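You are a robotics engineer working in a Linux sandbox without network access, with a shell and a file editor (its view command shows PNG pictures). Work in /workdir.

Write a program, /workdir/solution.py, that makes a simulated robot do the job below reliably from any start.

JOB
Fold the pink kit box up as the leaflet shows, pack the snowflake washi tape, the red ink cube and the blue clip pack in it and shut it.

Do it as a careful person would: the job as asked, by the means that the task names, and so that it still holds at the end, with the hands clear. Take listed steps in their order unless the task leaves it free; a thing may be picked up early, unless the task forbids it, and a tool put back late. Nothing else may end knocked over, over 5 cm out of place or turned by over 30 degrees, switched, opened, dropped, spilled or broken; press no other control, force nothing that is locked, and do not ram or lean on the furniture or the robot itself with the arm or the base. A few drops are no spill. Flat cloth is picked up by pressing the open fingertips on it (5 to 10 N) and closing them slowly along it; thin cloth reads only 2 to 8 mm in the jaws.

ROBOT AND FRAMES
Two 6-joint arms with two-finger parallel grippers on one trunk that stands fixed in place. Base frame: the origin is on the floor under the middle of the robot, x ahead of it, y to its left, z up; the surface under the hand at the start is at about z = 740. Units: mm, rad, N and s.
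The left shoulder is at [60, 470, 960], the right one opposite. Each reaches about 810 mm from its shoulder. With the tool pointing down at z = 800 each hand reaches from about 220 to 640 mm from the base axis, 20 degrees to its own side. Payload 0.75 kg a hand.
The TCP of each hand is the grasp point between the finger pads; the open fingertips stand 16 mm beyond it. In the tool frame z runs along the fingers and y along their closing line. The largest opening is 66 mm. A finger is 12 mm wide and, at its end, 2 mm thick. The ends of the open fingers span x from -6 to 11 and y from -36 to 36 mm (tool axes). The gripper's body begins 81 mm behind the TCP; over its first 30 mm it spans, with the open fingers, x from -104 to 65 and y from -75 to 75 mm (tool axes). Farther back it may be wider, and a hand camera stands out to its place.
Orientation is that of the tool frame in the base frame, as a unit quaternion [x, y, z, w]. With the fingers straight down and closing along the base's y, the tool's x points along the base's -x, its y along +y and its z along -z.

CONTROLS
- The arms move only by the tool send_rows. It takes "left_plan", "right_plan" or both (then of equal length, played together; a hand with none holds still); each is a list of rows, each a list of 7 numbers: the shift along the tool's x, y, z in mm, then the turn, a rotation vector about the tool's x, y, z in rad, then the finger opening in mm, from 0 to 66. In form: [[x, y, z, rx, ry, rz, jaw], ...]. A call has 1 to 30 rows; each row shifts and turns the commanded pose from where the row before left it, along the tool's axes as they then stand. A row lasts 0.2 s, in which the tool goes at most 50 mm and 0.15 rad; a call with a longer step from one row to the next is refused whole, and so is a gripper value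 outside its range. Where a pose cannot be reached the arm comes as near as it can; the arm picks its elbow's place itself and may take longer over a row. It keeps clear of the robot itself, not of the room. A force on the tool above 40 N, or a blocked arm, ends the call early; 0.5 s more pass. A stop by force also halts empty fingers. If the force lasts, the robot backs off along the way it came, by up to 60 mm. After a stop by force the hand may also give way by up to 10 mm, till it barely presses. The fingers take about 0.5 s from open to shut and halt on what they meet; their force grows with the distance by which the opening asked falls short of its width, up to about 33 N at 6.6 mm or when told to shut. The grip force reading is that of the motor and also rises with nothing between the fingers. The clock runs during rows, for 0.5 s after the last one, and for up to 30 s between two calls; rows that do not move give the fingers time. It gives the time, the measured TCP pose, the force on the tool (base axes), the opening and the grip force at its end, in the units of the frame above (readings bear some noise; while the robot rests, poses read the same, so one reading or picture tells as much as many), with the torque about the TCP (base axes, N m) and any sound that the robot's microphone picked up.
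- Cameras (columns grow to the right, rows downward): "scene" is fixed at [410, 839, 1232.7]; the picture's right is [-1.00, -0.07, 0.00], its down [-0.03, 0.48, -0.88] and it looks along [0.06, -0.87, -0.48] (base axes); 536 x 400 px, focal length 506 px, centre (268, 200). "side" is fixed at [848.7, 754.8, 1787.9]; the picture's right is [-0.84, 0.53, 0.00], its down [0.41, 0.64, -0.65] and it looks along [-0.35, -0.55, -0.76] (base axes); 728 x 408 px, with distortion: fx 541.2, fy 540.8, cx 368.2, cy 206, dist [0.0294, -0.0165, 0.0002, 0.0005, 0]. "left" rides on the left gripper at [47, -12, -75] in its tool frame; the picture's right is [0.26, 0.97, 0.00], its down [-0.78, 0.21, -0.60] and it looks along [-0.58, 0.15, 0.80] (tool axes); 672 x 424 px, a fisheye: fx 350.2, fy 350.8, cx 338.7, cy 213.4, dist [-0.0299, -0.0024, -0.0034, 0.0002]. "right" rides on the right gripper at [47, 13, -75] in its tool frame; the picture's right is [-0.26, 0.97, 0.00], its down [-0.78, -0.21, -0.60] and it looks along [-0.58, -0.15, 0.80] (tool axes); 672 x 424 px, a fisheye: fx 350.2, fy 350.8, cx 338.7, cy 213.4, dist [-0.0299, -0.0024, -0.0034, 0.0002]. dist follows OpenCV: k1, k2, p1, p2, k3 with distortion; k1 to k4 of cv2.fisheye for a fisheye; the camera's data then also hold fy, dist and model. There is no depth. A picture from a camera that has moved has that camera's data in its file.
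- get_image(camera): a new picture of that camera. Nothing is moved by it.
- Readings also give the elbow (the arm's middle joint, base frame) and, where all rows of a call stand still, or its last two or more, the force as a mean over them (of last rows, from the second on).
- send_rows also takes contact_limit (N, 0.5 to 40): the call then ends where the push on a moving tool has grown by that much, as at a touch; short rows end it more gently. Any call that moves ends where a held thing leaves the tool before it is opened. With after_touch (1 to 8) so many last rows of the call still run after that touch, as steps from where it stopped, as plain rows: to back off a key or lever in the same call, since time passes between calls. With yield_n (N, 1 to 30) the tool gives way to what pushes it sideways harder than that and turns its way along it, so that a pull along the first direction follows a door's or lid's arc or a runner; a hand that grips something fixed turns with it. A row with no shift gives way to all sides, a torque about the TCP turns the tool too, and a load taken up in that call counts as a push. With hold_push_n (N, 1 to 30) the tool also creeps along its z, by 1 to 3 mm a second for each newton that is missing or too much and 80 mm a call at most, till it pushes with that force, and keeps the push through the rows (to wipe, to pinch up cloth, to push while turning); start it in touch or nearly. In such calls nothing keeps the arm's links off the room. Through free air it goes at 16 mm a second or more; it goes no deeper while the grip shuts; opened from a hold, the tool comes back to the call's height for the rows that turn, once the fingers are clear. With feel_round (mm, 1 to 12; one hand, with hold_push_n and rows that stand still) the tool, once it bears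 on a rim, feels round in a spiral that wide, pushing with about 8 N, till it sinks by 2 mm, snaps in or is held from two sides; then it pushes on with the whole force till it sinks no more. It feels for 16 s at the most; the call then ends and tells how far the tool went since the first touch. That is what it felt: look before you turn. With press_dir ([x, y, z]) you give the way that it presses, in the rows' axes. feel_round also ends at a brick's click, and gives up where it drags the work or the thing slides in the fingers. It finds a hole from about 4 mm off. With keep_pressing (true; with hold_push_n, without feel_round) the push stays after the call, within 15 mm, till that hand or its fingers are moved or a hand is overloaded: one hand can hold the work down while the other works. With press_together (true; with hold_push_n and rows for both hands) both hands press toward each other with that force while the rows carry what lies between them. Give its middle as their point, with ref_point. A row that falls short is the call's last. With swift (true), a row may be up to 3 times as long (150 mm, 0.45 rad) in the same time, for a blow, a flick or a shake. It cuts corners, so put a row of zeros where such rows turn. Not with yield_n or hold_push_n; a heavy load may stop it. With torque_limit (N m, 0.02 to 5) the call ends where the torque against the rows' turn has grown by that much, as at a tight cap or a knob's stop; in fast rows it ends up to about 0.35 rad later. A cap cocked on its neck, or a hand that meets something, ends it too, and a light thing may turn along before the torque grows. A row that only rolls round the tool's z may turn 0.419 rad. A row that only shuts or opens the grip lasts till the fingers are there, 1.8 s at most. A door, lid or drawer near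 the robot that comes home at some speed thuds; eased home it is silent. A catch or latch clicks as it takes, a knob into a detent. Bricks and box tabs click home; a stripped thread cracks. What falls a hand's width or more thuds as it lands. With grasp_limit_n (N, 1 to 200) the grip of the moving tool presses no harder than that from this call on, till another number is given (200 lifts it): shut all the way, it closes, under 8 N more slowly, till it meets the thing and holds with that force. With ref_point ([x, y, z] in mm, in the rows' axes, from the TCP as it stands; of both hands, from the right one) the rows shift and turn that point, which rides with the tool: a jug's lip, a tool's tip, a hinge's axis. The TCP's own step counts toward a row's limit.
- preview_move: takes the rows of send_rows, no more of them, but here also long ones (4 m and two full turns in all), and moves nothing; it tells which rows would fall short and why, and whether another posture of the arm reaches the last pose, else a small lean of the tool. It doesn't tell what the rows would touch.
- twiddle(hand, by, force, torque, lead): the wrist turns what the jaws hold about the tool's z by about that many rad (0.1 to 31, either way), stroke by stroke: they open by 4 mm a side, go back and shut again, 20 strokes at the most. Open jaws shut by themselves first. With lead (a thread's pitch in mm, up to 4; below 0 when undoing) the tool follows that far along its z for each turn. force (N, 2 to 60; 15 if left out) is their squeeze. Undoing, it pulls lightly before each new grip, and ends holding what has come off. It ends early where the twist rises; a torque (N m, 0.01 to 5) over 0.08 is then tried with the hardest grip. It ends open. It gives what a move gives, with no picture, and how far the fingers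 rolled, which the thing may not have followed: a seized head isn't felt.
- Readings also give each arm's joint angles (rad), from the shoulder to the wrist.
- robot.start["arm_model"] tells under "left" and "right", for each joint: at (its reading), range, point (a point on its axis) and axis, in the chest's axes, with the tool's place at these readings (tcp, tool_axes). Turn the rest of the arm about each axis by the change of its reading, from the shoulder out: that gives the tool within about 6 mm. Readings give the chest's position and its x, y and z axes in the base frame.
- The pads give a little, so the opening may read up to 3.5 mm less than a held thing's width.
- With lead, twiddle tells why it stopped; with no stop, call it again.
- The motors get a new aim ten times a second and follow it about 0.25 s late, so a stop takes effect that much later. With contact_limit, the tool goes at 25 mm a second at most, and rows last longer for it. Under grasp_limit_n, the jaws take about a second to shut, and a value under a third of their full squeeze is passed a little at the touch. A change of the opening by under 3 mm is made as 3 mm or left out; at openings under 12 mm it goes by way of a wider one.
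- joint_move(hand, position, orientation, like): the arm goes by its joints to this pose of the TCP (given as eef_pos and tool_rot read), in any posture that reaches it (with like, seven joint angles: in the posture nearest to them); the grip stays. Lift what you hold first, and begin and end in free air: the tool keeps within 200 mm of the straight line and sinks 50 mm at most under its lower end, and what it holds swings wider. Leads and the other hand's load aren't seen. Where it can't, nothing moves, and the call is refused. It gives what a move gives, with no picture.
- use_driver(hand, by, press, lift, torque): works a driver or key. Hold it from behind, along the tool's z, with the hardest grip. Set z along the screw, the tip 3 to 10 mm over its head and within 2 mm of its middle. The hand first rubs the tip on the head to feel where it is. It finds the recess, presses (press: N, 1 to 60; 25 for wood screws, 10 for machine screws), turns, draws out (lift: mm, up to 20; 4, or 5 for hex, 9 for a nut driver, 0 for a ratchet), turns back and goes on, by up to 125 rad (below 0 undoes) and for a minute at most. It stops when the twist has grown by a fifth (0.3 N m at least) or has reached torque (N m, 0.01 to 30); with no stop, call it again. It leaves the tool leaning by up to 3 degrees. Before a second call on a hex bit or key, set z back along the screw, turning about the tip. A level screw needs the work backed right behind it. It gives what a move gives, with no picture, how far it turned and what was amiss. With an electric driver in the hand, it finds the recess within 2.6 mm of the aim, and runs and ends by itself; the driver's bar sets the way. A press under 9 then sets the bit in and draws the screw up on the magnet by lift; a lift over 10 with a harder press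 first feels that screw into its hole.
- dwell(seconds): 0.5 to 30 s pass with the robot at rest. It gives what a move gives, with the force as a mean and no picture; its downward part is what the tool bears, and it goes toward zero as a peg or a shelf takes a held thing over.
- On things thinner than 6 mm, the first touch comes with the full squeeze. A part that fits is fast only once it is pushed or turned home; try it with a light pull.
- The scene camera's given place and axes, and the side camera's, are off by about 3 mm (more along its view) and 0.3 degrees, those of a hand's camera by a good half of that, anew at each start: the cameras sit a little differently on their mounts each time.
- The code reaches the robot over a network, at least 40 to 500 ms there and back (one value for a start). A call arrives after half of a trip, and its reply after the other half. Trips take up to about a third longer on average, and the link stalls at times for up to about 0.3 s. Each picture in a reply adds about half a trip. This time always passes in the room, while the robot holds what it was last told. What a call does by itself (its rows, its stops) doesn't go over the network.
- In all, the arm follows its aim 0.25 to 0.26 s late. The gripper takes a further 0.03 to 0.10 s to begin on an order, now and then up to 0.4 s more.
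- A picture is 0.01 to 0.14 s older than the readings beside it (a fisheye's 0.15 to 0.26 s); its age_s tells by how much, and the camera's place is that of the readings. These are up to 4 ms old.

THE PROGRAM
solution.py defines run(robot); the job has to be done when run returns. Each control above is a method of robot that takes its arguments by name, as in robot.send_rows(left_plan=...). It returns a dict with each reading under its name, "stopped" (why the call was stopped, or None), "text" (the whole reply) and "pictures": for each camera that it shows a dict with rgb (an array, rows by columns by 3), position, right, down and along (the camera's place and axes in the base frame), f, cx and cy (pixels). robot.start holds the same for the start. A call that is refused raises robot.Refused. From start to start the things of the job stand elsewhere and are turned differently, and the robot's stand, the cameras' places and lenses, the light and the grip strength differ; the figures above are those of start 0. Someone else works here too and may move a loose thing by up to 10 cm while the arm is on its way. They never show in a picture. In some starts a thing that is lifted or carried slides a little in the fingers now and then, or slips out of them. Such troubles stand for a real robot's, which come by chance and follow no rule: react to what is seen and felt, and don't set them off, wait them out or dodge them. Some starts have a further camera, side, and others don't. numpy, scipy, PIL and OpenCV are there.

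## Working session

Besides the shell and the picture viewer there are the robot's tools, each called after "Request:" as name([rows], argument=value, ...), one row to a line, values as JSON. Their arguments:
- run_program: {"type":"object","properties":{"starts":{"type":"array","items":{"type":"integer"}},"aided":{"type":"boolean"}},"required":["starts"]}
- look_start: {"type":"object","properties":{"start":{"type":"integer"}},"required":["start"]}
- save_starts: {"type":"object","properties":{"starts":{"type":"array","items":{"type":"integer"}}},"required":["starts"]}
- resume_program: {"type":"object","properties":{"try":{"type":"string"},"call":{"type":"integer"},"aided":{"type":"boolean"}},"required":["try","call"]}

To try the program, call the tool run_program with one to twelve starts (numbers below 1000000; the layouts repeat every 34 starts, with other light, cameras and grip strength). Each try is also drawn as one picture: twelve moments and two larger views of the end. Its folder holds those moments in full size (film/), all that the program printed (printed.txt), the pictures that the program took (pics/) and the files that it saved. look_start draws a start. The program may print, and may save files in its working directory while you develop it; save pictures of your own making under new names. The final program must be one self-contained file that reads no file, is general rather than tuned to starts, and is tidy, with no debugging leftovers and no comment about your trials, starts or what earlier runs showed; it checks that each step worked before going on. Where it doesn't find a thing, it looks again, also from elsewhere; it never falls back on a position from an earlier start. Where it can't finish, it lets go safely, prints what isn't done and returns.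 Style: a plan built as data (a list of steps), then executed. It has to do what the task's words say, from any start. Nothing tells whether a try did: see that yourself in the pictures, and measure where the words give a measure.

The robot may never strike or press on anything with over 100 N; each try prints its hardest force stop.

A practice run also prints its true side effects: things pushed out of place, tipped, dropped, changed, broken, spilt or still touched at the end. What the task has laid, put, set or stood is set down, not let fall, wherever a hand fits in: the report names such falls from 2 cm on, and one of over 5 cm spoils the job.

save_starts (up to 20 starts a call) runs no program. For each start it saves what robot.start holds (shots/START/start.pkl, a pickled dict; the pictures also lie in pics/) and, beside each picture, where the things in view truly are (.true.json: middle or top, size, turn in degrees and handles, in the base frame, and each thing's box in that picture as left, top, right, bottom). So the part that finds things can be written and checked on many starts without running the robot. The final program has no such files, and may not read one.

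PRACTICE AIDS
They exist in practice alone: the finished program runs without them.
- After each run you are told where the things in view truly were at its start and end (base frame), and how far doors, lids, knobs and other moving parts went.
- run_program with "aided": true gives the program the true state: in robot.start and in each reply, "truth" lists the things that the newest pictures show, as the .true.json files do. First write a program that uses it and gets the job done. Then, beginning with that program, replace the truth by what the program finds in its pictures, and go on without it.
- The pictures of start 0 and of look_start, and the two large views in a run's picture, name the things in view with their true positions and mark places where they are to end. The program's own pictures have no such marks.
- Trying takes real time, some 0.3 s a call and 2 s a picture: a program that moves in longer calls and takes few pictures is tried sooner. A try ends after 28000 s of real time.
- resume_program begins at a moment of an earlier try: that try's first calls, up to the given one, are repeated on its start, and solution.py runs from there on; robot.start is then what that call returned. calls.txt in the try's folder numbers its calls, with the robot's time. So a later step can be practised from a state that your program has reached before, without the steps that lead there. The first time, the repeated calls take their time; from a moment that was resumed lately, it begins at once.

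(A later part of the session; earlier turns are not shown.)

Request:
run_program(starts=[135,136,137,138,139,140,141,142,143,144,145,160])

```text
start 135: the program ran to its end; ended at 1552 s after 716 calls; force stops 0; side effects: none; picture: runs/062_start135/film.png
truly, at the start (base frame, mm): pink kit box middle [430.0, 293.0, 741.0], turned -99.0 degrees; snowflake washi tape middle [507.0, 57.0, 757.0], turned -8.0 degrees; pink kit box inside top [431.0, 293.0, 743.0], turned -99.0 degrees; red ink cube middle [481.0, -18.0, 757.0], turned 160.0 degrees; blue clip pack middle [434.0, -81.0, 757.0], turned 146.0 degrees; pink kit box back wall middle [519.0, 279.0, 741.0], turned to -0.0 degrees (shut 90.0, open 0.0); pink kit box left side middle [445.0, 392.0, 741.0], turned to -0.0 degrees (shut 90.0, open 0.0); pink kit box front wall middle [341.0, 307.0, 741.0], turned to -0.0 degrees (shut 90.0, open 0.0); pink kit box right side middle [414.0, 194.0, 741.0], turned to -0.0 degrees (shut 90.0, open 0.0); pink kit box left back ear middle [534.0, 378.0, 741.0], turned to 0.0 degrees (shut 90.0, open 0.0); pink kit box wall top middle [314.0, 311.0, 741.0], turned to -0.0 degrees (shut 90.0, open 0.0); pink kit box right back ear middle [503.0, 180.0, 741.0], turned to 0.0 degrees (shut 90.0, open 0.0); pink kit box left front ear middle [354.0, 406.0, 741.0], turned to -0.0 degrees (shut 90.0, open 0.0); pink kit box right front ear middle [323.0, 208.0, 741.0], turned to -0.0 degrees (shut 90.0, open 0.0); goods board middle [474.0, -14.0, 744.0], turned 152.0 degrees; pink kit box inner wall middle [288.0, 315.0, 741.0], turned to 0.0 degrees (shut 90.0, open 0.0)
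truly, at the end (base frame, mm): pink kit box middle [338.0, 213.0, 741.0], turned 1.0 degrees; snowflake washi tape middle [309.0, 240.0, 752.0], turned 0.0 degrees; pink kit box inside top [337.0, 214.0, 743.0], turned 1.0 degrees; red ink cube middle [310.0, 191.0, 752.0], turned -178.0 degrees; pink kit box back wall middle [336.0, 280.0, 765.0], turned to 87.4 degrees (shut 90.0, open 0.0); pink kit box left back ear middle [286.0, 275.0, 765.0], turned to 89.4 degrees (shut 90.0, open 0.0); pink kit box right back ear middle [386.0, 277.0, 765.0], turned to 89.4 degrees (shut 90.0, open 0.0); pink kit box lid middle [337.0, 220.0, 787.0], turned to 93.9 degrees (shut 90.0, open 0.0); pink kit box left lid wing middle [266.0, 215.0, 769.0], turned to 91.0 degrees (shut 90.0, open 0.0); pink kit box left side middle [261.0, 211.0, 765.0], turned to 89.5 degrees (shut 90.0, open 0.0); pink kit box right lid wing middle [409.0, 219.0, 769.0], turned to 91.0 degrees (shut 90.0, open 0.0); pink kit box right side middle [414.0, 214.0, 765.0], turned to 89.5 degrees (shut 90.0, open 0.0); pink kit box wall top middle [339.0, 149.0, 788.0], turned to 91.2 degrees (shut 90.0, open 0.0); pink kit box lid flap middle [339.0, 157.0, 767.0], turned to 85.7 degrees (shut 90.0, open 0.0); pink kit box inner wall middle [339.0, 153.0, 765.0], turned to 87.9 degrees (shut 90.0, open 0.0); pink kit box left front ear middle [292.0, 148.0, 765.0], turned to 89.6 degrees (shut 90.0, open 0.0)
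truly, parts that move: pink kit box back wall turns from 90 (shut) to 0 (open) degrees: -0 at the start, -2.9 to 90.6 on the way, 87.4 at the end; pink kit box left side turns from 90 (shut) to 0 (open) degrees: -0 at the start, -0 to 142.4 on the way, 89.5 at the end; pink kit box front wall turns from 90 (shut) to 0 (open) degrees: -0 at the start, -5.3 to 91.1 on the way, 89.4 at the end; pink kit box right side turns from 90 (shut) to 0 (open) degrees: -0 at the start, -0.1 to 138.6 on the way, 89.5 at the end; pink kit box left back ear turns from 90 (shut) to 0 (open) degrees: 0 at the start, -17.5 to 145.8 on the way, 89.4 at the end; pink kit box wall top turns from 90 (shut) to 0 (open) degrees: -0 at the start, -1 to 97.5 on the way, 91.2 at the end; pink kit box right back ear turns from 90 (shut) to 0 (open) degrees: 0 at the start, -8.6 to 145.5 on the way, 89.4 at the end; pink kit box left front ear turns from 90 (shut) to 0 (open) degrees: -0 at the start, -17.5 to 146.5 on the way, 89.6 at the end
The box is folded, packed and shut.

start 136: the program ran to its end; ended at 1343 s after 600 calls; force stops 0; side effects: none; picture: runs/062_start136/film.png
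truly, at the start (base frame, mm): pink kit box middle [431.0, 145.0, 741.0], turned -51.0 degrees; snowflake washi tape middle [393.0, -103.0, 757.0], turned 31.0 degrees; pink kit box inside top [432.0, 147.0, 743.0], turned -51.0 degrees; red ink cube middle [421.0, -177.0, 757.0], turned -161.0 degrees; blue clip pack middle [424.0, -256.0, 757.0], turned -175.0 degrees; pink kit box left front ear middle [296.0, 166.0, 741.0], turned to -0.0 degrees (shut 90.0, open 0.0); pink kit box front wall middle [360.0, 89.0, 741.0], turned to -0.0 degrees (shut 90.0, open 0.0); pink kit box wall top middle [339.0, 73.0, 741.0], turned to -0.0 degrees (shut 90.0, open 0.0); pink kit box left side middle [368.0, 224.0, 741.0], turned to -0.0 degrees (shut 90.0, open 0.0); pink kit box inner wall middle [318.0, 56.0, 741.0], turned to 0.0 degrees (shut 90.0, open 0.0); goods board middle [413.0, -179.0, 744.0], turned -169.0 degrees; pink kit box right front ear middle [421.0, 10.0, 741.0], turned to -0.0 degrees (shut 90.0, open 0.0); pink kit box left back ear middle [439.0, 280.0, 741.0], turned to 0.0 degrees (shut 90.0, open 0.0); pink kit box back wall middle [501.0, 202.0, 741.0], turned to -0.0 degrees (shut 90.0, open 0.0); pink kit box right side middle [493.0, 67.0, 741.0], turned to -0.0 degrees (shut 90.0, open 0.0); pink kit box right back ear middle [563.0, 123.0, 741.0], turned to 0.0 degrees (shut 90.0, open 0.0)
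truly, at the end (base frame, mm): pink kit box middle [341.0, 52.0, 741.0], turned 1.0 degrees; snowflake washi tape middle [319.0, 82.0, 752.0], turned 29.0 degrees; pink kit box inside top [341.0, 54.0, 743.0], turned 1.0 degrees; goods board middle [411.0, -175.0, 744.0], turned -170.0 degrees; pink kit box back wall middle [340.0, 120.0, 765.0], turned to 87.3 degrees (shut 90.0, open 0.0); pink kit box left back ear middle [290.0, 115.0, 765.0], turned to 89.4 degrees (shut 90.0, open 0.0); pink kit box right back ear middle [390.0, 117.0, 765.0], turned to 89.4 degrees (shut 90.0, open 0.0); pink kit box lid middle [341.0, 60.0, 789.0], turned to 92.5 degrees (shut 90.0, open 0.0); pink kit box left lid wing middle [269.0, 55.0, 771.0], turned to 90.6 degrees (shut 90.0, open 0.0); pink kit box left side middle [264.0, 51.0, 765.0], turned to 89.5 degrees (shut 90.0, open 0.0); pink kit box right lid wing middle [413.0, 58.0, 771.0], turned to 91.2 degrees (shut 90.0, open 0.0); pink kit box right side middle [418.0, 54.0, 765.0], turned to 89.5 degrees (shut 90.0, open 0.0); pink kit box wall top middle [342.0, -11.0, 788.0], turned to 91.6 degrees (shut 90.0, open 0.0)
truly, parts that move: pink kit box left front ear turns from 90 (shut) to 0 (open) degrees: -0 at the start, -18.5 to 145.9 on the way, 89.6 at the end; pink kit box front wall turns from 90 (shut) to 0 (open) degrees: -0 at the start, -1.2 to 91 on the way, 89.4 at the end; pink kit box wall top turns from 90 (shut) to 0 (open) degrees: -0 at the start, -1.2 to 97.6 on the way, 91.6 at the end; pink kit box left side turns from 90 (shut) to 0 (open) degrees: -0 at the start, -0 to 142.8 on the way, 89.5 at the end; pink kit box inner wall turns from 90 (shut) to 0 (open) degrees: 0 at the start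, -0.9 to 108.6 on the way, 87.5 at the end; pink kit box right front ear turns from 90 (shut) to 0 (open) degrees: -0 at the start, -9 to 145.3 on the way, 89.6 at the end; pink kit box left back ear turns from 90 (shut) to 0 (open) degrees: 0 at the start, -18.5 to 146 on the way, 89.4 at the end; pink kit box back wall turns from 90 (shut) to 0 (open) degrees: -0 at the start, -2.7 to 90.6 on the way, 87.3 at the end
The box is folded, packed and shut.

start 137: the program ran to its end; ended at 1354 s after 639 calls; force stops 0; side effects: kb board was pushed out of place; picture: runs/062_start137/film.png
truly, at the start (base frame, mm): pink kit box middle [335.0, 33.0, 741.0], turned -111.0 degrees; snowflake washi tape middle [296.0, -212.0, 757.0], turned 57.0 degrees; pink kit box inside top [337.0, 32.0, 743.0], turned -111.0 degrees; red ink cube middle [353.0, -267.0, 757.0], turned -135.0 degrees; blue clip pack middle [390.0, -336.0, 757.0], turned -149.0 degrees; pink kit box right side middle [300.0, -61.0, 741.0], turned to -0.0 degrees (shut 90.0, open 0.0); pink kit box right front ear middle [213.0, -28.0, 741.0], turned to -0.0 degrees (shut 90.0, open 0.0); pink kit box front wall middle [251.0, 65.0, 741.0], turned to -0.0 degrees (shut 90.0, open 0.0); goods board middle [347.0, -272.0, 744.0], turned -143.0 degrees; pink kit box wall top middle [226.0, 75.0, 741.0], turned to -0.0 degrees (shut 90.0, open 0.0); pink kit box inner wall middle [201.0, 84.0, 741.0], turned to 0.0 degrees (shut 90.0, open 0.0); pink kit box right back ear middle [383.0, -93.0, 741.0], turned to 0.0 degrees (shut 90.0, open 0.0); pink kit box back wall middle [420.0, 0.0, 741.0], turned to -0.0 degrees (shut 90.0, open 0.0); pink kit box left side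 middle [371.0, 126.0, 741.0], turned to -0.0 degrees (shut 90.0, open 0.0); pink kit box left front ear middle [285.0, 159.0, 741.0], turned to -0.0 degrees (shut 90.0, open 0.0); pink kit box left back ear middle [455.0, 94.0, 741.0], turned to 0.0 degrees (shut 90.0, open 0.0)
truly, at the end (base frame, mm): pink kit box middle [337.0, 60.0, 741.0], turned 2.0 degrees; snowflake washi tape middle [318.0, 90.0, 752.0], turned 59.0 degrees; pink kit box inside top [337.0, 61.0, 743.0], turned 2.0 degrees; red ink cube middle [316.0, 32.0, 752.0], turned 179.0 degrees; blue clip pack middle [374.0, 57.0, 752.0], turned -178.0 degrees; pink kit box lid flap middle [331.0, 258.0, 857.0], turned to 58.6 degrees (shut 90.0, open 0.0); goods board middle [348.0, -338.0, 744.0], turned -143.0 degrees; pink kit box lid middle [332.0, 217.0, 796.0], turned to 26.1 degrees (shut 90.0, open 0.0); pink kit box left lid wing middle [261.0, 205.0, 811.0], turned to 93.4 degrees (shut 90.0, open 0.0); pink kit box right lid wing middle [404.0, 209.0, 811.0], turned to 91.6 degrees (shut 90.0, open 0.0); pink kit box back wall middle [334.0, 149.0, 748.0], turned to 16.4 degrees (shut 90.0, open 0.0); pink kit box left back ear middle [284.0, 123.0, 765.0], turned to 85.3 degrees (shut 90.0, open 0.0); pink kit box right back ear middle [385.0, 127.0, 765.0], turned to 84.6 degrees (shut 90.0, open 0.0); pink kit box left side middle [260.0, 57.0, 765.0], turned to 89.3 degrees (shut 90.0, open 0.0); pink kit box right side middle [413.0, 62.0, 765.0], turned to 89.3 degrees (shut 90.0, open 0.0)
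truly, parts that move: pink kit box right side turns from 90 (shut) to 0 (open) degrees: -0 at the start, -0.3 to 138.5 on the way, 89.3 at the end; pink kit box right front ear turns from 90 (shut) to 0 (open) degrees: -0 at the start, -8.2 to 145.5 on the way, 89.6 at the end; pink kit box front wall turns from 90 (shut) to 0 (open) degrees: -0 at the start, -4.6 to 91.2 on the way, 89.4 at the end; pink kit box wall top turns from 90 (shut) to 0 (open) degrees: -0 at the start, -1 to 93.9 on the way, 90.1 at the end; pink kit box inner wall turns from 90 (shut) to 0 (open) degrees: 0 at the start, -0.5 to 111 on the way, 89 at the end; pink kit box right back ear turns from 90 (shut) to 0 (open) degrees: 0 at the start, -8.2 to 145.3 on the way, 84.6 at the end; pink kit box back wall turns from 90 (shut) to 0 (open) degrees: -0 at the start, -3.8 to 90.6 on the way, 16.4 at the end; pink kit box left side turns from 90 (shut) to 0 (open) degrees: -0 at the start, -0 to 143.2 on the way, 89.3 at the end
While trying to shut the lid: there is no room for both hands
While trying to shut the lid: there is no room for both hands
While trying to shut the lid: there is no room for both hands
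While trying to shut the lid: there is no room for both hands
While trying to shut the lid: there is no room for both hands
While trying to shut the lid: there is no room for both hands
Not done: shut the lid; push the box out of the board's way; slide the board back

start 138: the program ran to its end; ended at 1309 s after 607 calls; force stops 0; side effects: none; picture: runs/062_start138/film.png
truly, at the start (base frame, mm): pink kit box middle [395.0, 121.0, 741.0], turned -87.0 degrees; snowflake washi tape middle [323.0, -212.0, 757.0], turned -170.0 degrees; pink kit box inside top [397.0, 121.0, 743.0], turned -87.0 degrees; red ink cube middle [324.0, -133.0, 757.0], turned -2.0 degrees; blue clip pack middle [349.0, -58.0, 757.0], turned -16.0 degrees; pink kit box wall top middle [278.0, 115.0, 741.0], turned to -0.0 degrees (shut 90.0, open 0.0); pink kit box inner wall middle [252.0, 114.0, 741.0], turned to 0.0 degrees (shut 90.0, open 0.0); pink kit box front wall middle [305.0, 117.0, 741.0], turned to -0.0 degrees (shut 90.0, open 0.0); pink kit box right front ear middle [308.0, 17.0, 741.0], turned to -0.0 degrees (shut 90.0, open 0.0); goods board middle [332.0, -134.0, 744.0], turned -10.0 degrees; pink kit box right side middle [400.0, 21.0, 741.0], turned to -0.0 degrees (shut 90.0, open 0.0); pink kit box left front ear middle [298.0, 216.0, 741.0], turned to -0.0 degrees (shut 90.0, open 0.0); pink kit box left side middle [391.0, 221.0, 741.0], turned to -0.0 degrees (shut 90.0, open 0.0); pink kit box back wall middle [486.0, 125.0, 741.0], turned to -0.0 degrees (shut 90.0, open 0.0); pink kit box right back ear middle [490.0, 25.0, 741.0], turned to 0.0 degrees (shut 90.0, open 0.0); pink kit box left back ear middle [480.0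, 225.0, 741.0], turned to 0.0 degrees (shut 90.0, open 0.0)
truly, at the end (base frame, mm): pink kit box middle [335.0, 90.0, 741.0], turned 2.0 degrees; snowflake washi tape middle [311.0, 118.0, 752.0], turned -171.0 degrees; pink kit box inside top [335.0, 92.0, 743.0], turned 2.0 degrees; red ink cube middle [311.0, 70.0, 752.0], turned 3.0 degrees; blue clip pack middle [367.0, 85.0, 752.0], turned 2.0 degrees; pink kit box back wall middle [332.0, 158.0, 765.0], turned to 87.3 degrees (shut 90.0, open 0.0); pink kit box right back ear middle [383.0, 155.0, 765.0], turned to 89.4 degrees (shut 90.0, open 0.0); pink kit box lid middle [334.0, 97.0, 788.0], turned to 93.1 degrees (shut 90.0, open 0.0); goods board middle [324.0, -133.0, 744.0], turned -11.0 degrees; pink kit box left lid wing middle [263.0, 92.0, 770.0], turned to 90.4 degrees (shut 90.0, open 0.0); pink kit box left side middle [258.0, 88.0, 765.0], turned to 89.4 degrees (shut 90.0, open 0.0); pink kit box right lid wing middle [406.0, 97.0, 770.0], turned to 91.4 degrees (shut 90.0, open 0.0); pink kit box right side middle [411.0, 93.0, 765.0], turned to 89.4 degrees (shut 90.0, open 0.0); pink kit box wall top middle [337.0, 27.0, 788.0], turned to 90.6 degrees (shut 90.0, open 0.0); pink kit box lid flap middle [336.0, 35.0, 768.0], turned to 86.5 degrees (shut 90.0, open 0.0); pink kit box inner wall middle [336.0, 30.0, 765.0], turned to 88.5 degrees (shut 90.0, open 0.0)
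truly, parts that move: pink kit box wall top turns from 90 (shut) to 0 (open) degrees: -0 at the start, -1.1 to 96.4 on the way, 90.6 at the end; pink kit box inner wall turns from 90 (shut) to 0 (open) degrees: 0 at the start, -0.7 to 106.5 on the way, 88.5 at the end; pink kit box front wall turns from 90 (shut) to 0 (open) degrees: -0 at the start, -1.2 to 91 on the way, 89.4 at the end; pink kit box right front ear turns from 90 (shut) to 0 (open) degrees: -0 at the start, -5.6 to 146.1 on the way, 89.6 at the end; pink kit box right side turns from 90 (shut) to 0 (open) degrees: -0 at the start, -0 to 137.2 on the way, 89.4 at the end; pink kit box left front ear turns from 90 (shut) to 0 (open) degrees: -0 at the start, -24 to 145.7 on the way, 89.6 at the end; pink kit box left side turns from 90 (shut) to 0 (open) degrees: -0 at the start, -0 to 144.7 on the way, 89.4 at the end; pink kit box back wall turns from 90 (shut) to 0 (open) degrees: -0 at the start, -1.5 to 90.6 on the way, 87.3 at the end
The box is folded, packed and shut.

start 139: the program ran to its end; ended at 1505 s after 674 calls; force stops 0; side effects: none; picture: runs/062_start139/film.png
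truly, at the start (base frame, mm): pink kit box middle [454.0, 199.0, 741.0], turned 15.0 degrees; snowflake washi tape middle [286.0, -100.0, 757.0], turned 105.0 degrees; pink kit box inside top [453.0, 200.0, 743.0], turned 15.0 degrees; red ink cube middle [365.0, -94.0, 757.0], turned -87.0 degrees; blue clip pack middle [442.0, -113.0, 757.0], turned -101.0 degrees; goods board middle [364.0, -102.0, 744.0], turned -95.0 degrees; pink kit box left side middle [357.0, 172.0, 741.0], turned to -0.0 degrees (shut 90.0, open 0.0); pink kit box left front ear middle [381.0, 83.0, 741.0], turned to -0.0 degrees (shut 90.0, open 0.0); pink kit box left back ear middle [333.0, 259.0, 741.0], turned to 0.0 degrees (shut 90.0, open 0.0); pink kit box front wall middle [477.0, 111.0, 741.0], turned to -0.0 degrees (shut 90.0, open 0.0); pink kit box back wall middle [430.0, 286.0, 741.0], turned to -0.0 degrees (shut 90.0, open 0.0); pink kit box wall top middle [484.0, 86.0, 741.0], turned to -0.0 degrees (shut 90.0, open 0.0); pink kit box inner wall middle [491.0, 60.0, 741.0], turned to 0.0 degrees (shut 90.0, open 0.0); pink kit box left lid wing middle [320.0, 347.0, 741.0], turned to 0.0 degrees (shut 90.0, open 0.0); pink kit box lid middle [407.0, 368.0, 741.0], turned to -0.0 degrees (shut 90.0, open 0.0); pink kit box right side middle [550.0, 225.0, 741.0], turned to -0.0 degrees (shut 90.0, open 0.0)
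truly, at the end (base frame, mm): pink kit box middle [335.0, 54.0, 741.0], turned 2.0 degrees; snowflake washi tape middle [313.0, 83.0, 752.0], turned 102.0 degrees; pink kit box inside top [335.0, 56.0, 743.0], turned 2.0 degrees; red ink cube middle [311.0, 31.0, 760.0], turned 92.0 degrees; blue clip pack middle [366.0, 51.0, 752.0], turned -177.0 degrees; pink kit box back wall middle [332.0, 122.0, 765.0], turned to 87.3 degrees (shut 90.0, open 0.0); pink kit box left back ear middle [282.0, 116.0, 765.0], turned to 89.4 degrees (shut 90.0, open 0.0); pink kit box right back ear middle [382.0, 120.0, 765.0], turned to 89.4 degrees (shut 90.0, open 0.0); goods board middle [358.0, -115.0, 744.0], turned -99.0 degrees; pink kit box lid middle [334.0, 62.0, 789.0], turned to 92.4 degrees (shut 90.0, open 0.0); pink kit box left lid wing middle [263.0, 56.0, 771.0], turned to 90.3 degrees (shut 90.0, open 0.0); pink kit box right lid wing middle [406.0, 61.0, 771.0], turned to 90.8 degrees (shut 90.0, open 0.0); pink kit box left side middle [258.0, 51.0, 765.0], turned to 89.3 degrees (shut 90.0, open 0.0); pink kit box right side middle [411.0, 57.0, 765.0], turned to 89.3 degrees (shut 90.0, open 0.0)
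truly, parts that move: pink kit box left side turns from 90 (shut) to 0 (open) degrees: -0 at the start, -0 to 144.5 on the way, 89.3 at the end; pink kit box left front ear turns from 90 (shut) to 0 (open) degrees: -0 at the start, -23.4 to 147.1 on the way, 89.6 at the end; pink kit box left back ear turns from 90 (shut) to 0 (open) degrees: 0 at the start, -23.4 to 145.4 on the way, 89.4 at the end; pink kit box front wall turns from 90 (shut) to 0 (open) degrees: -0 at the start, -2.5 to 90.9 on the way, 89.4 at the end; pink kit box back wall turns from 90 (shut) to 0 (open) degrees: -0 at the start, -4.2 to 90.6 on the way, 87.3 at the end; pink kit box wall top turns from 90 (shut) to 0 (open) degrees: -0 at the start, -2.8 to 94.6 on the way, 88.4 at the end; pink kit box inner wall turns from 90 (shut) to 0 (open) degrees: 0 at the start, -0.7 to 107.7 on the way, 90.7 at the end; pink kit box left lid wing turns from 90 (shut) to 0 (open) degrees: 0 at the start, 0 to 155.3 on the way, 90.3 at the end
While trying to pack the ink cube: the move was stopped: stopped in row 11 (right hand): the held thing left the tool; the commanded pose is now the measured one
While trying to pack the ink cube: the ink cube is not in the fingers
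The box is folded, packed and shut.

start 140: the program ran to its end; ended at 1401 s after 596 calls; force stops 0; side effects: none; picture: runs/062_start140/film.png
truly, at the start (base frame, mm): pink kit box middle [379.0, 106.0, 741.0], turned -43.0 degrees; snowflake washi tape middle [349.0, -119.0, 757.0], turned 9.0 degrees; pink kit box inside top [380.0, 107.0, 743.0], turned -43.0 degrees; red ink cube middle [347.0, -198.0, 757.0], turned 177.0 degrees; blue clip pack middle [321.0, -273.0, 757.0], turned 163.0 degrees; pink kit box left front ear middle [243.0, 107.0, 741.0], turned to -0.0 degrees (shut 90.0, open 0.0); pink kit box front wall middle [317.0, 40.0, 741.0], turned to -0.0 degrees (shut 90.0, open 0.0); pink kit box wall top middle [299.0, 20.0, 741.0], turned to -0.0 degrees (shut 90.0, open 0.0); pink kit box inner wall middle [281.0, 1.0, 741.0], turned to 0.0 degrees (shut 90.0, open 0.0); goods board middle [339.0, -197.0, 744.0], turned 169.0 degrees; pink kit box left side middle [306.0, 174.0, 741.0], turned to -0.0 degrees (shut 90.0, open 0.0); pink kit box right front ear middle [389.0, -30.0, 741.0], turned to -0.0 degrees (shut 90.0, open 0.0); pink kit box right side middle [452.0, 37.0, 741.0], turned to -0.0 degrees (shut 90.0, open 0.0); pink kit box left back ear middle [368.0, 239.0, 741.0], turned to 0.0 degrees (shut 90.0, open 0.0); pink kit box back wall middle [441.0, 171.0, 741.0], turned to -0.0 degrees (shut 90.0, open 0.0); pink kit box right back ear middle [514.0, 102.0, 741.0], turned to 0.0 degrees (shut 90.0, open 0.0)
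truly, at the end (base frame, mm): pink kit box middle [337.0, 57.0, 741.0], turned 2.0 degrees; snowflake washi tape middle [311.0, 85.0, 752.0], turned 12.0 degrees; pink kit box inside top [337.0, 59.0, 743.0], turned 2.0 degrees; red ink cube middle [312.0, 36.0, 752.0], turned -178.0 degrees; blue clip pack middle [367.0, 54.0, 752.0], turned -178.0 degrees; goods board middle [336.0, -193.0, 744.0], turned 171.0 degrees; pink kit box back wall middle [334.0, 125.0, 765.0], turned to 87.4 degrees (shut 90.0, open 0.0); pink kit box left back ear middle [284.0, 119.0, 765.0], turned to 89.4 degrees (shut 90.0, open 0.0); pink kit box right back ear middle [384.0, 123.0, 765.0], turned to 89.4 degrees (shut 90.0, open 0.0); pink kit box lid middle [336.0, 64.0, 787.0], turned to 93.8 degrees (shut 90.0, open 0.0); pink kit box left lid wing middle [265.0, 59.0, 770.0], turned to 91.2 degrees (shut 90.0, open 0.0); pink kit box left side middle [260.0, 54.0, 765.0], turned to 89.6 degrees (shut 90.0, open 0.0); pink kit box right lid wing middle [408.0, 65.0, 770.0], turned to 90.8 degrees (shut 90.0, open 0.0); pink kit box right side middle [413.0, 60.0, 765.0], turned to 89.5 degrees (shut 90.0, open 0.0)
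truly, parts that move: pink kit box left front ear turns from 90 (shut) to 0 (open) degrees: -0 at the start, -21.9 to 145.9 on the way, 89.6 at the end; pink kit box front wall turns from 90 (shut) to 0 (open) degrees: -0 at the start, -1.8 to 91 on the way, 89.4 at the end; pink kit box wall top turns from 90 (shut) to 0 (open) degrees: -0 at the start, -1.6 to 97.5 on the way, 90.7 at the end; pink kit box inner wall turns from 90 (shut) to 0 (open) degrees: 0 at the start, -0.9 to 108.6 on the way, 88.4 at the end; pink kit box left side turns from 90 (shut) to 0 (open) degrees: -0 at the start, -0 to 144 on the way, 89.6 at the end; pink kit box right front ear turns from 90 (shut) to 0 (open) degrees: -0 at the start, -9.4 to 146.2 on the way, 89.6 at the end; pink kit box right side turns from 90 (shut) to 0 (open) degrees: -0 at the start, -0 to 139 on the way, 89.5 at the end; pink kit box left back ear turns from 90 (shut) to 0 (open) degrees: 0 at the start, -21.8 to 145.2 on the way, 89.4 at the end
The box is folded, packed and shut.

start 141: the program ran to its end; ended at 1299 s after 609 calls; force stops 0; side effects: none; picture: runs/062_start141/film.png
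truly, at the start (base frame, mm): pink kit box middle [327.0, 109.0, 741.0], turned -48.0 degrees; snowflake washi tape middle [316.0, -289.0, 757.0], turned -150.0 degrees; pink kit box inside top [328.0, 110.0, 743.0], turned -48.0 degrees; red ink cube middle [289.0, -215.0, 757.0], turned 18.0 degrees; blue clip pack middle [287.0, -136.0, 757.0], turned 4.0 degrees; pink kit box right side middle [395.0, 35.0, 741.0], turned to -0.0 degrees (shut 90.0, open 0.0); pink kit box front wall middle [260.0, 48.0, 741.0], turned to -0.0 degrees (shut 90.0, open 0.0); pink kit box right front ear middle [326.0, -27.0, 741.0], turned to -0.0 degrees (shut 90.0, open 0.0); pink kit box back wall middle [394.0, 170.0, 741.0], turned to -0.0 degrees (shut 90.0, open 0.0); pink kit box wall top middle [240.0, 30.0, 741.0], turned to -0.0 degrees (shut 90.0, open 0.0); pink kit box right back ear middle [461.0, 95.0, 741.0], turned to 0.0 degrees (shut 90.0, open 0.0); pink kit box left side middle [259.0, 183.0, 741.0], turned to -0.0 degrees (shut 90.0, open 0.0); pink kit box inner wall middle [221.0, 12.0, 741.0], turned to 0.0 degrees (shut 90.0, open 0.0); pink kit box left front ear middle [191.0, 120.0, 741.0], turned to -0.0 degrees (shut 90.0, open 0.0); pink kit box left back ear middle [326.0, 243.0, 741.0], turned to 0.0 degrees (shut 90.0, open 0.0); pink kit box lid middle [456.0, 227.0, 741.0], turned to -0.0 degrees (shut 90.0, open 0.0)
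truly, at the end (base frame, mm): pink kit box middle [336.0, 50.0, 741.0], turned 0.0 degrees; snowflake washi tape middle [312.0, 77.0, 752.0], turned -151.0 degrees; pink kit box inside top [336.0, 52.0, 743.0], turned 0.0 degrees; red ink cube middle [307.0, 26.0, 752.0], turned 1.0 degrees; blue clip pack middle [366.0, 48.0, 752.0], turned 1.0 degrees; goods board middle [298.0, -225.0, 744.0], turned 9.0 degrees; pink kit box back wall middle [336.0, 118.0, 765.0], turned to 87.3 degrees (shut 90.0, open 0.0); pink kit box left back ear middle [286.0, 113.0, 765.0], turned to 89.4 degrees (shut 90.0, open 0.0); pink kit box right back ear middle [387.0, 113.0, 765.0], turned to 89.4 degrees (shut 90.0, open 0.0); pink kit box lid middle [336.0, 57.0, 788.0], turned to 92.9 degrees (shut 90.0, open 0.0); pink kit box left lid wing middle [265.0, 54.0, 771.0], turned to 90.7 degrees (shut 90.0, open 0.0); pink kit box left side middle [260.0, 50.0, 765.0], turned to 89.6 degrees (shut 90.0, open 0.0); pink kit box right lid wing middle [408.0, 54.0, 771.0], turned to 91.0 degrees (shut 90.0, open 0.0); pink kit box right side middle [413.0, 50.0, 765.0], turned to 89.6 degrees (shut 90.0, open 0.0); pink kit box wall top middle [337.0, -14.0, 788.0], turned to 91.1 degrees (shut 90.0, open 0.0)
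truly, parts that move: pink kit box right side turns from 90 (shut) to 0 (open) degrees: -0 at the start, -0.2 to 138 on the way, 89.6 at the end; pink kit box front wall turns from 90 (shut) to 0 (open) degrees: -0 at the start, -2 to 91.1 on the way, 89.4 at the end; pink kit box right front ear turns from 90 (shut) to 0 (open) degrees: -0 at the start, -7.1 to 146.3 on the way, 89.6 at the end; pink kit box back wall turns from 90 (shut) to 0 (open) degrees: -0 at the start, -3.1 to 90.6 on the way, 87.3 at the end; pink kit box wall top turns from 90 (shut) to 0 (open) degrees: -0 at the start, -1 to 97.5 on the way, 91.1 at the end; pink kit box right back ear turns from 90 (shut) to 0 (open) degrees: 0 at the start, -7.1 to 145.9 on the way, 89.4 at the end; pink kit box left side turns from 90 (shut) to 0 (open) degrees: -0 at the start, -0 to 143.8 on the way, 89.6 at the end; pink kit box inner wall turns from 90 (shut) to 0 (open) degrees: 0 at the start, -0.6 to 106.9 on the way, 88.1 at the end
The box is folded, packed and shut.

start 142: the program ran to its end; ended at 1352 s after 553 calls; force stops 0; side effects: none; picture: runs/062_start142/film.png
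truly, at the start (base frame, mm): pink kit box middle [466.0, 82.0, 741.0], turned -33.0 degrees; snowflake washi tape middle [387.0, -174.0, 757.0], turned -14.0 degrees; pink kit box inside top [467.0, 84.0, 743.0], turned -33.0 degrees; red ink cube middle [353.0, -246.0, 757.0], turned 154.0 degrees; blue clip pack middle [299.0, -304.0, 757.0], turned 140.0 degrees; pink kit box left front ear middle [332.0, 59.0, 741.0], turned to -0.0 degrees (shut 90.0, open 0.0); pink kit box left side middle [382.0, 137.0, 741.0], turned to -0.0 degrees (shut 90.0, open 0.0); pink kit box front wall middle [417.0, 7.0, 741.0], turned to -0.0 degrees (shut 90.0, open 0.0); pink kit box wall top middle [403.0, -16.0, 741.0], turned to -0.0 degrees (shut 90.0, open 0.0); pink kit box inner wall middle [388.0, -38.0, 741.0], turned to 0.0 degrees (shut 90.0, open 0.0); pink kit box left back ear middle [431.0, 212.0, 741.0], turned to 0.0 degrees (shut 90.0, open 0.0); goods board middle [347.0, -242.0, 744.0], turned 146.0 degrees; pink kit box back wall middle [515.0, 158.0, 741.0], turned to -0.0 degrees (shut 90.0, open 0.0); pink kit box right front ear middle [500.0, -49.0, 741.0], turned to -0.0 degrees (shut 90.0, open 0.0); pink kit box right side middle [550.0, 28.0, 741.0], turned to -0.0 degrees (shut 90.0, open 0.0); pink kit box left lid wing middle [488.0, 281.0, 741.0], turned to 0.0 degrees (shut 90.0, open 0.0)
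truly, at the end (base frame, mm): pink kit box middle [341.0, 59.0, 741.0], turned 2.0 degrees; snowflake washi tape middle [317.0, 87.0, 752.0], turned -13.0 degrees; pink kit box inside top [341.0, 60.0, 743.0], turned 2.0 degrees; red ink cube middle [316.0, 35.0, 752.0], turned -178.0 degrees; blue clip pack middle [370.0, 52.0, 752.0], turned -178.0 degrees; goods board middle [347.0, -239.0, 744.0], turned 148.0 degrees; pink kit box back wall middle [339.0, 126.0, 765.0], turned to 87.2 degrees (shut 90.0, open 0.0); pink kit box left back ear middle [288.0, 120.0, 765.0], turned to 89.4 degrees (shut 90.0, open 0.0); pink kit box lid middle [341.0, 66.0, 789.0], turned to 92.0 degrees (shut 90.0, open 0.0); pink kit box left lid wing middle [269.0, 60.0, 772.0], turned to 89.7 degrees (shut 90.0, open 0.0); pink kit box left side middle [264.0, 56.0, 765.0], turned to 89.1 degrees (shut 90.0, open 0.0); pink kit box right lid wing middle [413.0, 65.0, 772.0], turned to 90.3 degrees (shut 90.0, open 0.0); pink kit box right side middle [418.0, 61.0, 765.0], turned to 89.1 degrees (shut 90.0, open 0.0)
truly, parts that move: pink kit box left front ear turns from 90 (shut) to 0 (open) degrees: -0 at the start, -18.9 to 145.3 on the way, 89.6 at the end; pink kit box left side turns from 90 (shut) to 0 (open) degrees: -0 at the start, -0 to 142.9 on the way, 89.1 at the end; pink kit box front wall turns from 90 (shut) to 0 (open) degrees: -0 at the start, -1.3 to 90.6 on the way, 89.4 at the end; pink kit box wall top turns from 90 (shut) to 0 (open) degrees: -0 at the start, -1.1 to 91.2 on the way, 87.6 at the end; pink kit box inner wall turns from 90 (shut) to 0 (open) degrees: 0 at the start, -0.7 to 105.6 on the way, 91.5 at the end; pink kit box left back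 ear turns from 90 (shut) to 0 (open) degrees: 0 at the start, -18.9 to 145.8 on the way, 89.4 at the end; pink kit box back wall turns from 90 (shut) to 0 (open) degrees: -0 at the start, -2.7 to 90.6 on the way, 87.2 at the end; pink kit box right front ear turns from 90 (shut) to 0 (open) degrees: -0 at the start, -5.4 to 145.9 on the way, 89.6 at the end
The box is folded, packed and shut.

start 143: the program ran to its end; ended at 1339 s after 632 calls; force stops 0; side effects: none; picture: runs/062_start143/film.png
truly, at the start (base frame, mm): pink kit box middle [376.0, 136.0, 741.0], turned -69.0 degrees; snowflake washi tape middle [422.0, -200.0, 757.0], turned -147.0 degrees; pink kit box inside top [378.0, 136.0, 743.0], turned -69.0 degrees; red ink cube middle [391.0, -127.0, 757.0], turned 21.0 degrees; blue clip pack middle [386.0, -48.0, 757.0], turned 7.0 degrees; goods board middle [399.0, -125.0, 744.0], turned 13.0 degrees; pink kit box front wall middle [292.0, 104.0, 741.0], turned to -0.0 degrees (shut 90.0, open 0.0); pink kit box wall top middle [267.0, 95.0, 741.0], turned to -0.0 degrees (shut 90.0, open 0.0); pink kit box right side middle [412.0, 42.0, 741.0], turned to -0.0 degrees (shut 90.0, open 0.0); pink kit box right front ear middle [325.0, 10.0, 741.0], turned to -0.0 degrees (shut 90.0, open 0.0); pink kit box inner wall middle [242.0, 85.0, 741.0], turned to 0.0 degrees (shut 90.0, open 0.0); pink kit box left side middle [341.0, 229.0, 741.0], turned to -0.0 degrees (shut 90.0, open 0.0); pink kit box left front ear middle [255.0, 197.0, 741.0], turned to -0.0 degrees (shut 90.0, open 0.0); pink kit box back wall middle [461.0, 167.0, 741.0], turned to -0.0 degrees (shut 90.0, open 0.0); pink kit box right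 back ear middle [495.0, 73.0, 741.0], turned to 0.0 degrees (shut 90.0, open 0.0); pink kit box left back ear middle [425.0, 261.0, 741.0], turned to 0.0 degrees (shut 90.0, open 0.0)
truly, at the end (base frame, mm): pink kit box middle [347.0, 102.0, 741.0], turned 1.0 degrees; pink kit box inside top [347.0, 103.0, 743.0], turned 1.0 degrees; pink kit box back wall middle [346.0, 169.0, 765.0], turned to 87.3 degrees (shut 90.0, open 0.0); pink kit box left back ear middle [296.0, 165.0, 765.0], turned to 89.4 degrees (shut 90.0, open 0.0); pink kit box lid middle [347.0, 109.0, 789.0], turned to 92.2 degrees (shut 90.0, open 0.0); pink kit box left lid wing middle [275.0, 105.0, 772.0], turned to 90.7 degrees (shut 90.0, open 0.0); goods board middle [395.0, -136.0, 744.0], turned 13.0 degrees; pink kit box left side middle [270.0, 101.0, 765.0], turned to 89.5 degrees (shut 90.0, open 0.0); pink kit box right lid wing middle [419.0, 106.0, 772.0], turned to 90.9 degrees (shut 90.0, open 0.0); pink kit box right side middle [424.0, 102.0, 765.0], turned to 89.5 degrees (shut 90.0, open 0.0); pink kit box wall top middle [348.0, 38.0, 788.0], turned to 92.0 degrees (shut 90.0, open 0.0); pink kit box lid flap middle [348.0, 46.0, 771.0], turned to 87.3 degrees (shut 90.0, open 0.0); pink kit box inner wall middle [348.0, 42.0, 765.0], turned to 87.1 degrees (shut 90.0, open 0.0); pink kit box left front ear middle [300.0, 38.0, 765.0], turned to 89.6 degrees (shut 90.0, open 0.0); pink kit box front wall middle [348.0, 35.0, 765.0], turned to 89.4 degrees (shut 90.0, open 0.0); pink kit box right front ear middle [395.0, 39.0, 765.0], turned to 89.6 degrees (shut 90.0, open 0.0)
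truly, parts that move: pink kit box front wall turns from 90 (shut) to 0 (open) degrees: -0 at the start, -0.9 to 91.1 on the way, 89.4 at the end; pink kit box wall top turns from 90 (shut) to 0 (open) degrees: -0 at the start, -1 to 97.5 on the way, 92 at the end; pink kit box right side turns from 90 (shut) to 0 (open) degrees: -0 at the start, -0 to 138.2 on the way, 89.5 at the end; pink kit box right front ear turns from 90 (shut) to 0 (open) degrees: -0 at the start, -7.7 to 146.1 on the way, 89.6 at the end; pink kit box inner wall turns from 90 (shut) to 0 (open) degrees: 0 at the start, -0.4 to 111.5 on the way, 87.1 at the end; pink kit box left side turns from 90 (shut) to 0 (open) degrees: -0 at the start, -0 to 144.3 on the way, 89.5 at the end; pink kit box left front ear turns from 90 (shut) to 0 (open) degrees: -0 at the start, -22.7 to 146 on the way, 89.6 at the end; pink kit box back wall turns from 90 (shut) to 0 (open) degrees: -0 at the start, -6.4 to 90.6 on the way, 87.3 at the end
The box is folded, packed and shut.

start 144: the program ran to its end; ended at 1397 s after 582 calls; force stops 0; side effects: none; picture: runs/062_start144/film.png
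truly, at the start (base frame, mm): pink kit box middle [445.0, 199.0, 741.0], turned 0.0 degrees; snowflake washi tape middle [363.0, -59.0, 757.0], turned 48.0 degrees; pink kit box inside top [445.0, 201.0, 743.0], turned 0.0 degrees; red ink cube middle [411.0, -122.0, 757.0], turned -144.0 degrees; blue clip pack middle [437.0, -197.0, 757.0], turned -158.0 degrees; pink kit box left front ear middle [345.0, 107.0, 741.0], turned to -0.0 degrees (shut 90.0, open 0.0); pink kit box left side middle [345.0, 199.0, 741.0], turned to -0.0 degrees (shut 90.0, open 0.0); pink kit box front wall middle [445.0, 109.0, 741.0], turned to -0.0 degrees (shut 90.0, open 0.0); pink kit box wall top middle [445.0, 82.0, 741.0], turned to -0.0 degrees (shut 90.0, open 0.0); pink kit box inner wall middle [445.0, 56.0, 741.0], turned to 0.0 degrees (shut 90.0, open 0.0); goods board middle [404.0, -126.0, 744.0], turned -152.0 degrees; pink kit box left back ear middle [345.0, 289.0, 741.0], turned to 0.0 degrees (shut 90.0, open 0.0); pink kit box back wall middle [445.0, 290.0, 741.0], turned to -0.0 degrees (shut 90.0, open 0.0); pink kit box right front ear middle [545.0, 107.0, 741.0], turned to -0.0 degrees (shut 90.0, open 0.0); pink kit box right side middle [545.0, 199.0, 741.0], turned to -0.0 degrees (shut 90.0, open 0.0); pink kit box left lid wing middle [356.0, 378.0, 741.0], turned to 0.0 degrees (shut 90.0, open 0.0)
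truly, at the end (base frame, mm): pink kit box middle [343.0, 100.0, 741.0], turned 1.0 degrees; snowflake washi tape middle [318.0, 126.0, 752.0], turned 47.0 degrees; pink kit box inside top [343.0, 101.0, 743.0], turned 1.0 degrees; red ink cube middle [318.0, 74.0, 752.0], turned -178.0 degrees; pink kit box back wall middle [341.0, 167.0, 765.0], turned to 87.3 degrees (shut 90.0, open 0.0); pink kit box left back ear middle [291.0, 162.0, 765.0], turned to 89.4 degrees (shut 90.0, open 0.0); pink kit box right back ear middle [391.0, 164.0, 765.0], turned to 89.4 degrees (shut 90.0, open 0.0); pink kit box lid middle [342.0, 107.0, 789.0], turned to 92.6 degrees (shut 90.0, open 0.0); pink kit box left lid wing middle [271.0, 102.0, 771.0], turned to 90.9 degrees (shut 90.0, open 0.0); goods board middle [394.0, -134.0, 744.0], turned -151.0 degrees; pink kit box left side middle [266.0, 98.0, 765.0], turned to 89.5 degrees (shut 90.0, open 0.0); pink kit box right lid wing middle [414.0, 105.0, 771.0], turned to 90.9 degrees (shut 90.0, open 0.0); pink kit box right side middle [419.0, 101.0, 765.0], turned to 89.5 degrees (shut 90.0, open 0.0); pink kit box wall top middle [344.0, 36.0, 788.0], turned to 91.7 degrees (shut 90.0, open 0.0); pink kit box lid flap middle [344.0, 44.0, 770.0], turned to 87.0 degrees (shut 90.0, open 0.0); pink kit box inner wall middle [344.0, 40.0, 765.0], turned to 87.5 degrees (shut 90.0, open 0.0)
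truly, parts that move: pink kit box left front ear turns from 90 (shut) to 0 (open) degrees: -0 at the start, -21.6 to 146.2 on the way, 89.6 at the end; pink kit box left side turns from 90 (shut) to 0 (open) degrees: -0 at the start, -0 to 143.8 on the way, 89.5 at the end; pink kit box front wall turns from 90 (shut) to 0 (open) degrees: -0 at the start, -1.9 to 91 on the way, 89.4 at the end; pink kit box wall top turns from 90 (shut) to 0 (open) degrees: -0 at the start, -1.6 to 97.7 on the way, 91.7 at the end; pink kit box inner wall turns from 90 (shut) to 0 (open) degrees: 0 at the start, -0.7 to 106 on the way, 87.5 at the end; pink kit box left back ear turns from 90 (shut) to 0 (open) degrees: 0 at the start, -21.6 to 145.5 on the way, 89.4 at the end; pink kit box back wall turns from 90 (shut) to 0 (open) degrees: -0 at the start, -2.9 to 90.6 on the way, 87.3 at the end; pink kit box right front ear turns from 90 (shut) to 0 (open) degrees: -0 at the start, -8.9 to 146.2 on the way, 89.6 at the end
The box is folded, packed and shut.

start 145: the program ran to its end; ended at 1469 s after 639 calls; force stops 0; side effects: none; picture: runs/062_start145/film.png
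truly, at the start (base frame, mm): pink kit box middle [387.0, 214.0, 741.0], turned -103.0 degrees; snowflake washi tape middle [306.0, -140.0, 757.0], turned 156.0 degrees; pink kit box inside top [388.0, 214.0, 743.0], turned -103.0 degrees; red ink cube middle [351.0, -75.0, 757.0], turned -36.0 degrees; blue clip pack middle [414.0, -27.0, 757.0], turned -50.0 degrees; pink kit box right side middle [364.0, 116.0, 741.0], turned to -0.0 degrees (shut 90.0, open 0.0); pink kit box right back ear middle [451.0, 96.0, 741.0], turned to 0.0 degrees (shut 90.0, open 0.0); pink kit box back wall middle [474.0, 194.0, 741.0], turned to -0.0 degrees (shut 90.0, open 0.0); pink kit box front wall middle [299.0, 234.0, 741.0], turned to -0.0 degrees (shut 90.0, open 0.0); pink kit box right front ear middle [274.0, 137.0, 741.0], turned to -0.0 degrees (shut 90.0, open 0.0); pink kit box wall top middle [272.0, 240.0, 741.0], turned to -0.0 degrees (shut 90.0, open 0.0); pink kit box left side middle [409.0, 312.0, 741.0], turned to -0.0 degrees (shut 90.0, open 0.0); pink kit box inner wall middle [247.0, 246.0, 741.0], turned to 0.0 degrees (shut 90.0, open 0.0); goods board middle [357.0, -80.0, 744.0], turned -44.0 degrees; pink kit box left back ear middle [496.0, 291.0, 741.0], turned to 0.0 degrees (shut 90.0, open 0.0); pink kit box lid middle [557.0, 174.0, 741.0], turned to -0.0 degrees (shut 90.0, open 0.0)
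truly, at the end (base frame, mm): pink kit box middle [338.0, 142.0, 741.0], turned 2.0 degrees; snowflake washi tape middle [317.0, 170.0, 752.0], turned 150.0 degrees; pink kit box inside top [338.0, 144.0, 743.0], turned 2.0 degrees; red ink cube middle [314.0, 112.0, 752.0], turned -88.0 degrees; blue clip pack middle [369.0, 138.0, 752.0], turned 3.0 degrees; pink kit box back wall middle [337.0, 210.0, 765.0], turned to 87.4 degrees (shut 90.0, open 0.0); pink kit box left back ear middle [286.0, 204.0, 765.0], turned to 89.4 degrees (shut 90.0, open 0.0); pink kit box right back ear middle [387.0, 207.0, 765.0], turned to 89.4 degrees (shut 90.0, open 0.0); pink kit box lid middle [338.0, 149.0, 787.0], turned to 93.9 degrees (shut 90.0, open 0.0); pink kit box left lid wing middle [267.0, 145.0, 769.0], turned to 90.6 degrees (shut 90.0, open 0.0); pink kit box left side middle [262.0, 140.0, 765.0], turned to 89.4 degrees (shut 90.0, open 0.0); pink kit box right lid wing middle [410.0, 149.0, 769.0], turned to 91.1 degrees (shut 90.0, open 0.0); pink kit box right side middle [415.0, 144.0, 765.0], turned to 89.4 degrees (shut 90.0, open 0.0); pink kit box wall top middle [340.0, 79.0, 789.0], turned to 90.2 degrees (shut 90.0, open 0.0); pink kit box lid flap middle [340.0, 87.0, 767.0], turned to 85.7 degrees (shut 90.0, open 0.0); pink kit box inner wall middle [340.0, 82.0, 765.0], turned to 88.9 degrees (shut 90.0, open 0.0)
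truly, parts that move: pink kit box right side turns from 90 (shut) to 0 (open) degrees: -0 at the start, -0.1 to 137.3 on the way, 89.4 at the end; pink kit box right back ear turns from 90 (shut) to 0 (open) degrees: 0 at the start, -5.7 to 146.9 on the way, 89.4 at the end; pink kit box back wall turns from 90 (shut) to 0 (open) degrees: -0 at the start, -3.1 to 90.6 on the way, 87.4 at the end; pink kit box front wall turns from 90 (shut) to 0 (open) degrees: -0 at the start, -2.5 to 91.1 on the way, 89.4 at the end; pink kit box right front ear turns from 90 (shut) to 0 (open) degrees: -0 at the start, -5.7 to 145.5 on the way, 89.6 at the end; pink kit box wall top turns from 90 (shut) to 0 (open) degrees: -0 at the start, -1.2 to 96.1 on the way, 90.2 at the end; pink kit box left side turns from 90 (shut) to 0 (open) degrees: -0 at the start, -0 to 143.1 on the way, 89.4 at the end; pink kit box inner wall turns from 90 (shut) to 0 (open) degrees: 0 at the start, -0.6 to 106.2 on the way, 88.9 at the end
The box is folded, packed and shut.

start 160: the program ran to its end; ended at 1228 s after 568 calls; force stops 0; side effects: none; picture: runs/062_start160/film.png
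truly, at the start (base frame, mm): pink kit box middle [441.0, 134.0, 741.0], turned 0.0 degrees; snowflake washi tape middle [414.0, -112.0, 757.0], turned 18.0 degrees; pink kit box inside top [441.0, 136.0, 743.0], turned 0.0 degrees; red ink cube middle [424.0, -191.0, 757.0], turned -174.0 degrees; blue clip pack middle [409.0, -268.0, 757.0], turned 172.0 degrees; pink kit box left side middle [340.0, 134.0, 741.0], turned to -0.0 degrees (shut 90.0, open 0.0); pink kit box left front ear middle [340.0, 42.0, 741.0], turned to -0.0 degrees (shut 90.0, open 0.0); goods board middle [416.0, -191.0, 744.0], turned 178.0 degrees; pink kit box left back ear middle [341.0, 224.0, 741.0], turned to 0.0 degrees (shut 90.0, open 0.0); pink kit box front wall middle [440.0, 44.0, 741.0], turned to -0.0 degrees (shut 90.0, open 0.0); pink kit box wall top middle [440.0, 17.0, 741.0], turned to -0.0 degrees (shut 90.0, open 0.0); pink kit box back wall middle [441.0, 225.0, 741.0], turned to -0.0 degrees (shut 90.0, open 0.0); pink kit box inner wall middle [440.0, -9.0, 741.0], turned to 0.0 degrees (shut 90.0, open 0.0); pink kit box left lid wing middle [351.0, 313.0, 741.0], turned to 0.0 degrees (shut 90.0, open 0.0); pink kit box right side middle [541.0, 134.0, 741.0], turned to -0.0 degrees (shut 90.0, open 0.0); pink kit box lid middle [441.0, 310.0, 741.0], turned to -0.0 degrees (shut 90.0, open 0.0)
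truly, at the end (base frame, mm): pink kit box middle [342.0, 55.0, 741.0], turned 2.0 degrees; snowflake washi tape middle [320.0, 83.0, 752.0], turned 23.0 degrees; pink kit box inside top [342.0, 57.0, 743.0], turned 2.0 degrees; red ink cube middle [318.0, 32.0, 752.0], turned -179.0 degrees; blue clip pack middle [373.0, 51.0, 752.0], turned -179.0 degrees; goods board middle [414.0, -197.0, 744.0], turned -178.0 degrees; pink kit box back wall middle [340.0, 123.0, 765.0], turned to 87.2 degrees (shut 90.0, open 0.0); pink kit box left back ear middle [290.0, 117.0, 765.0], turned to 89.4 degrees (shut 90.0, open 0.0); pink kit box right back ear middle [391.0, 120.0, 765.0], turned to 89.4 degrees (shut 90.0, open 0.0); pink kit box lid middle [342.0, 63.0, 789.0], turned to 92.0 degrees (shut 90.0, open 0.0); pink kit box left lid wing middle [270.0, 58.0, 772.0], turned to 88.9 degrees (shut 90.0, open 0.0); pink kit box left side middle [266.0, 53.0, 765.0], turned to 89.5 degrees (shut 90.0, open 0.0); pink kit box right lid wing middle [414.0, 61.0, 772.0], turned to 91.1 degrees (shut 90.0, open 0.0); pink kit box right side middle [419.0, 58.0, 765.0], turned to 89.5 degrees (shut 90.0, open 0.0); pink kit box wall top middle [344.0, -8.0, 788.0], turned to 91.4 degrees (shut 90.0, open 0.0)
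truly, parts that move: pink kit box left side turns from 90 (shut) to 0 (open) degrees: -0 at the start, -0 to 142.6 on the way, 89.5 at the end; pink kit box left front ear turns from 90 (shut) to 0 (open) degrees: -0 at the start, -18.1 to 145.8 on the way, 89.6 at the end; pink kit box left back ear turns from 90 (shut) to 0 (open) degrees: 0 at the start, -18.1 to 146.3 on the way, 89.4 at the end; pink kit box front wall turns from 90 (shut) to 0 (open) degrees: -0 at the start, -0.8 to 91.1 on the way, 89.4 at the end; pink kit box wall top turns from 90 (shut) to 0 (open) degrees: -0 at the start, -1.2 to 97.4 on the way, 91.4 at the end; pink kit box back wall turns from 90 (shut) to 0 (open) degrees: -0 at the start, -5.4 to 90.6 on the way, 87.2 at the end; pink kit box inner wall turns from 90 (shut) to 0 (open) degrees: 0 at the start, -0.6 to 109.8 on the way, 87.7 at the end; pink kit box left lid wing turns from 90 (shut) to 0 (open) degrees: 0 at the start, 0 to 152.7 on the way, 88.9 at the end
The box is folded, packed and shut.
```

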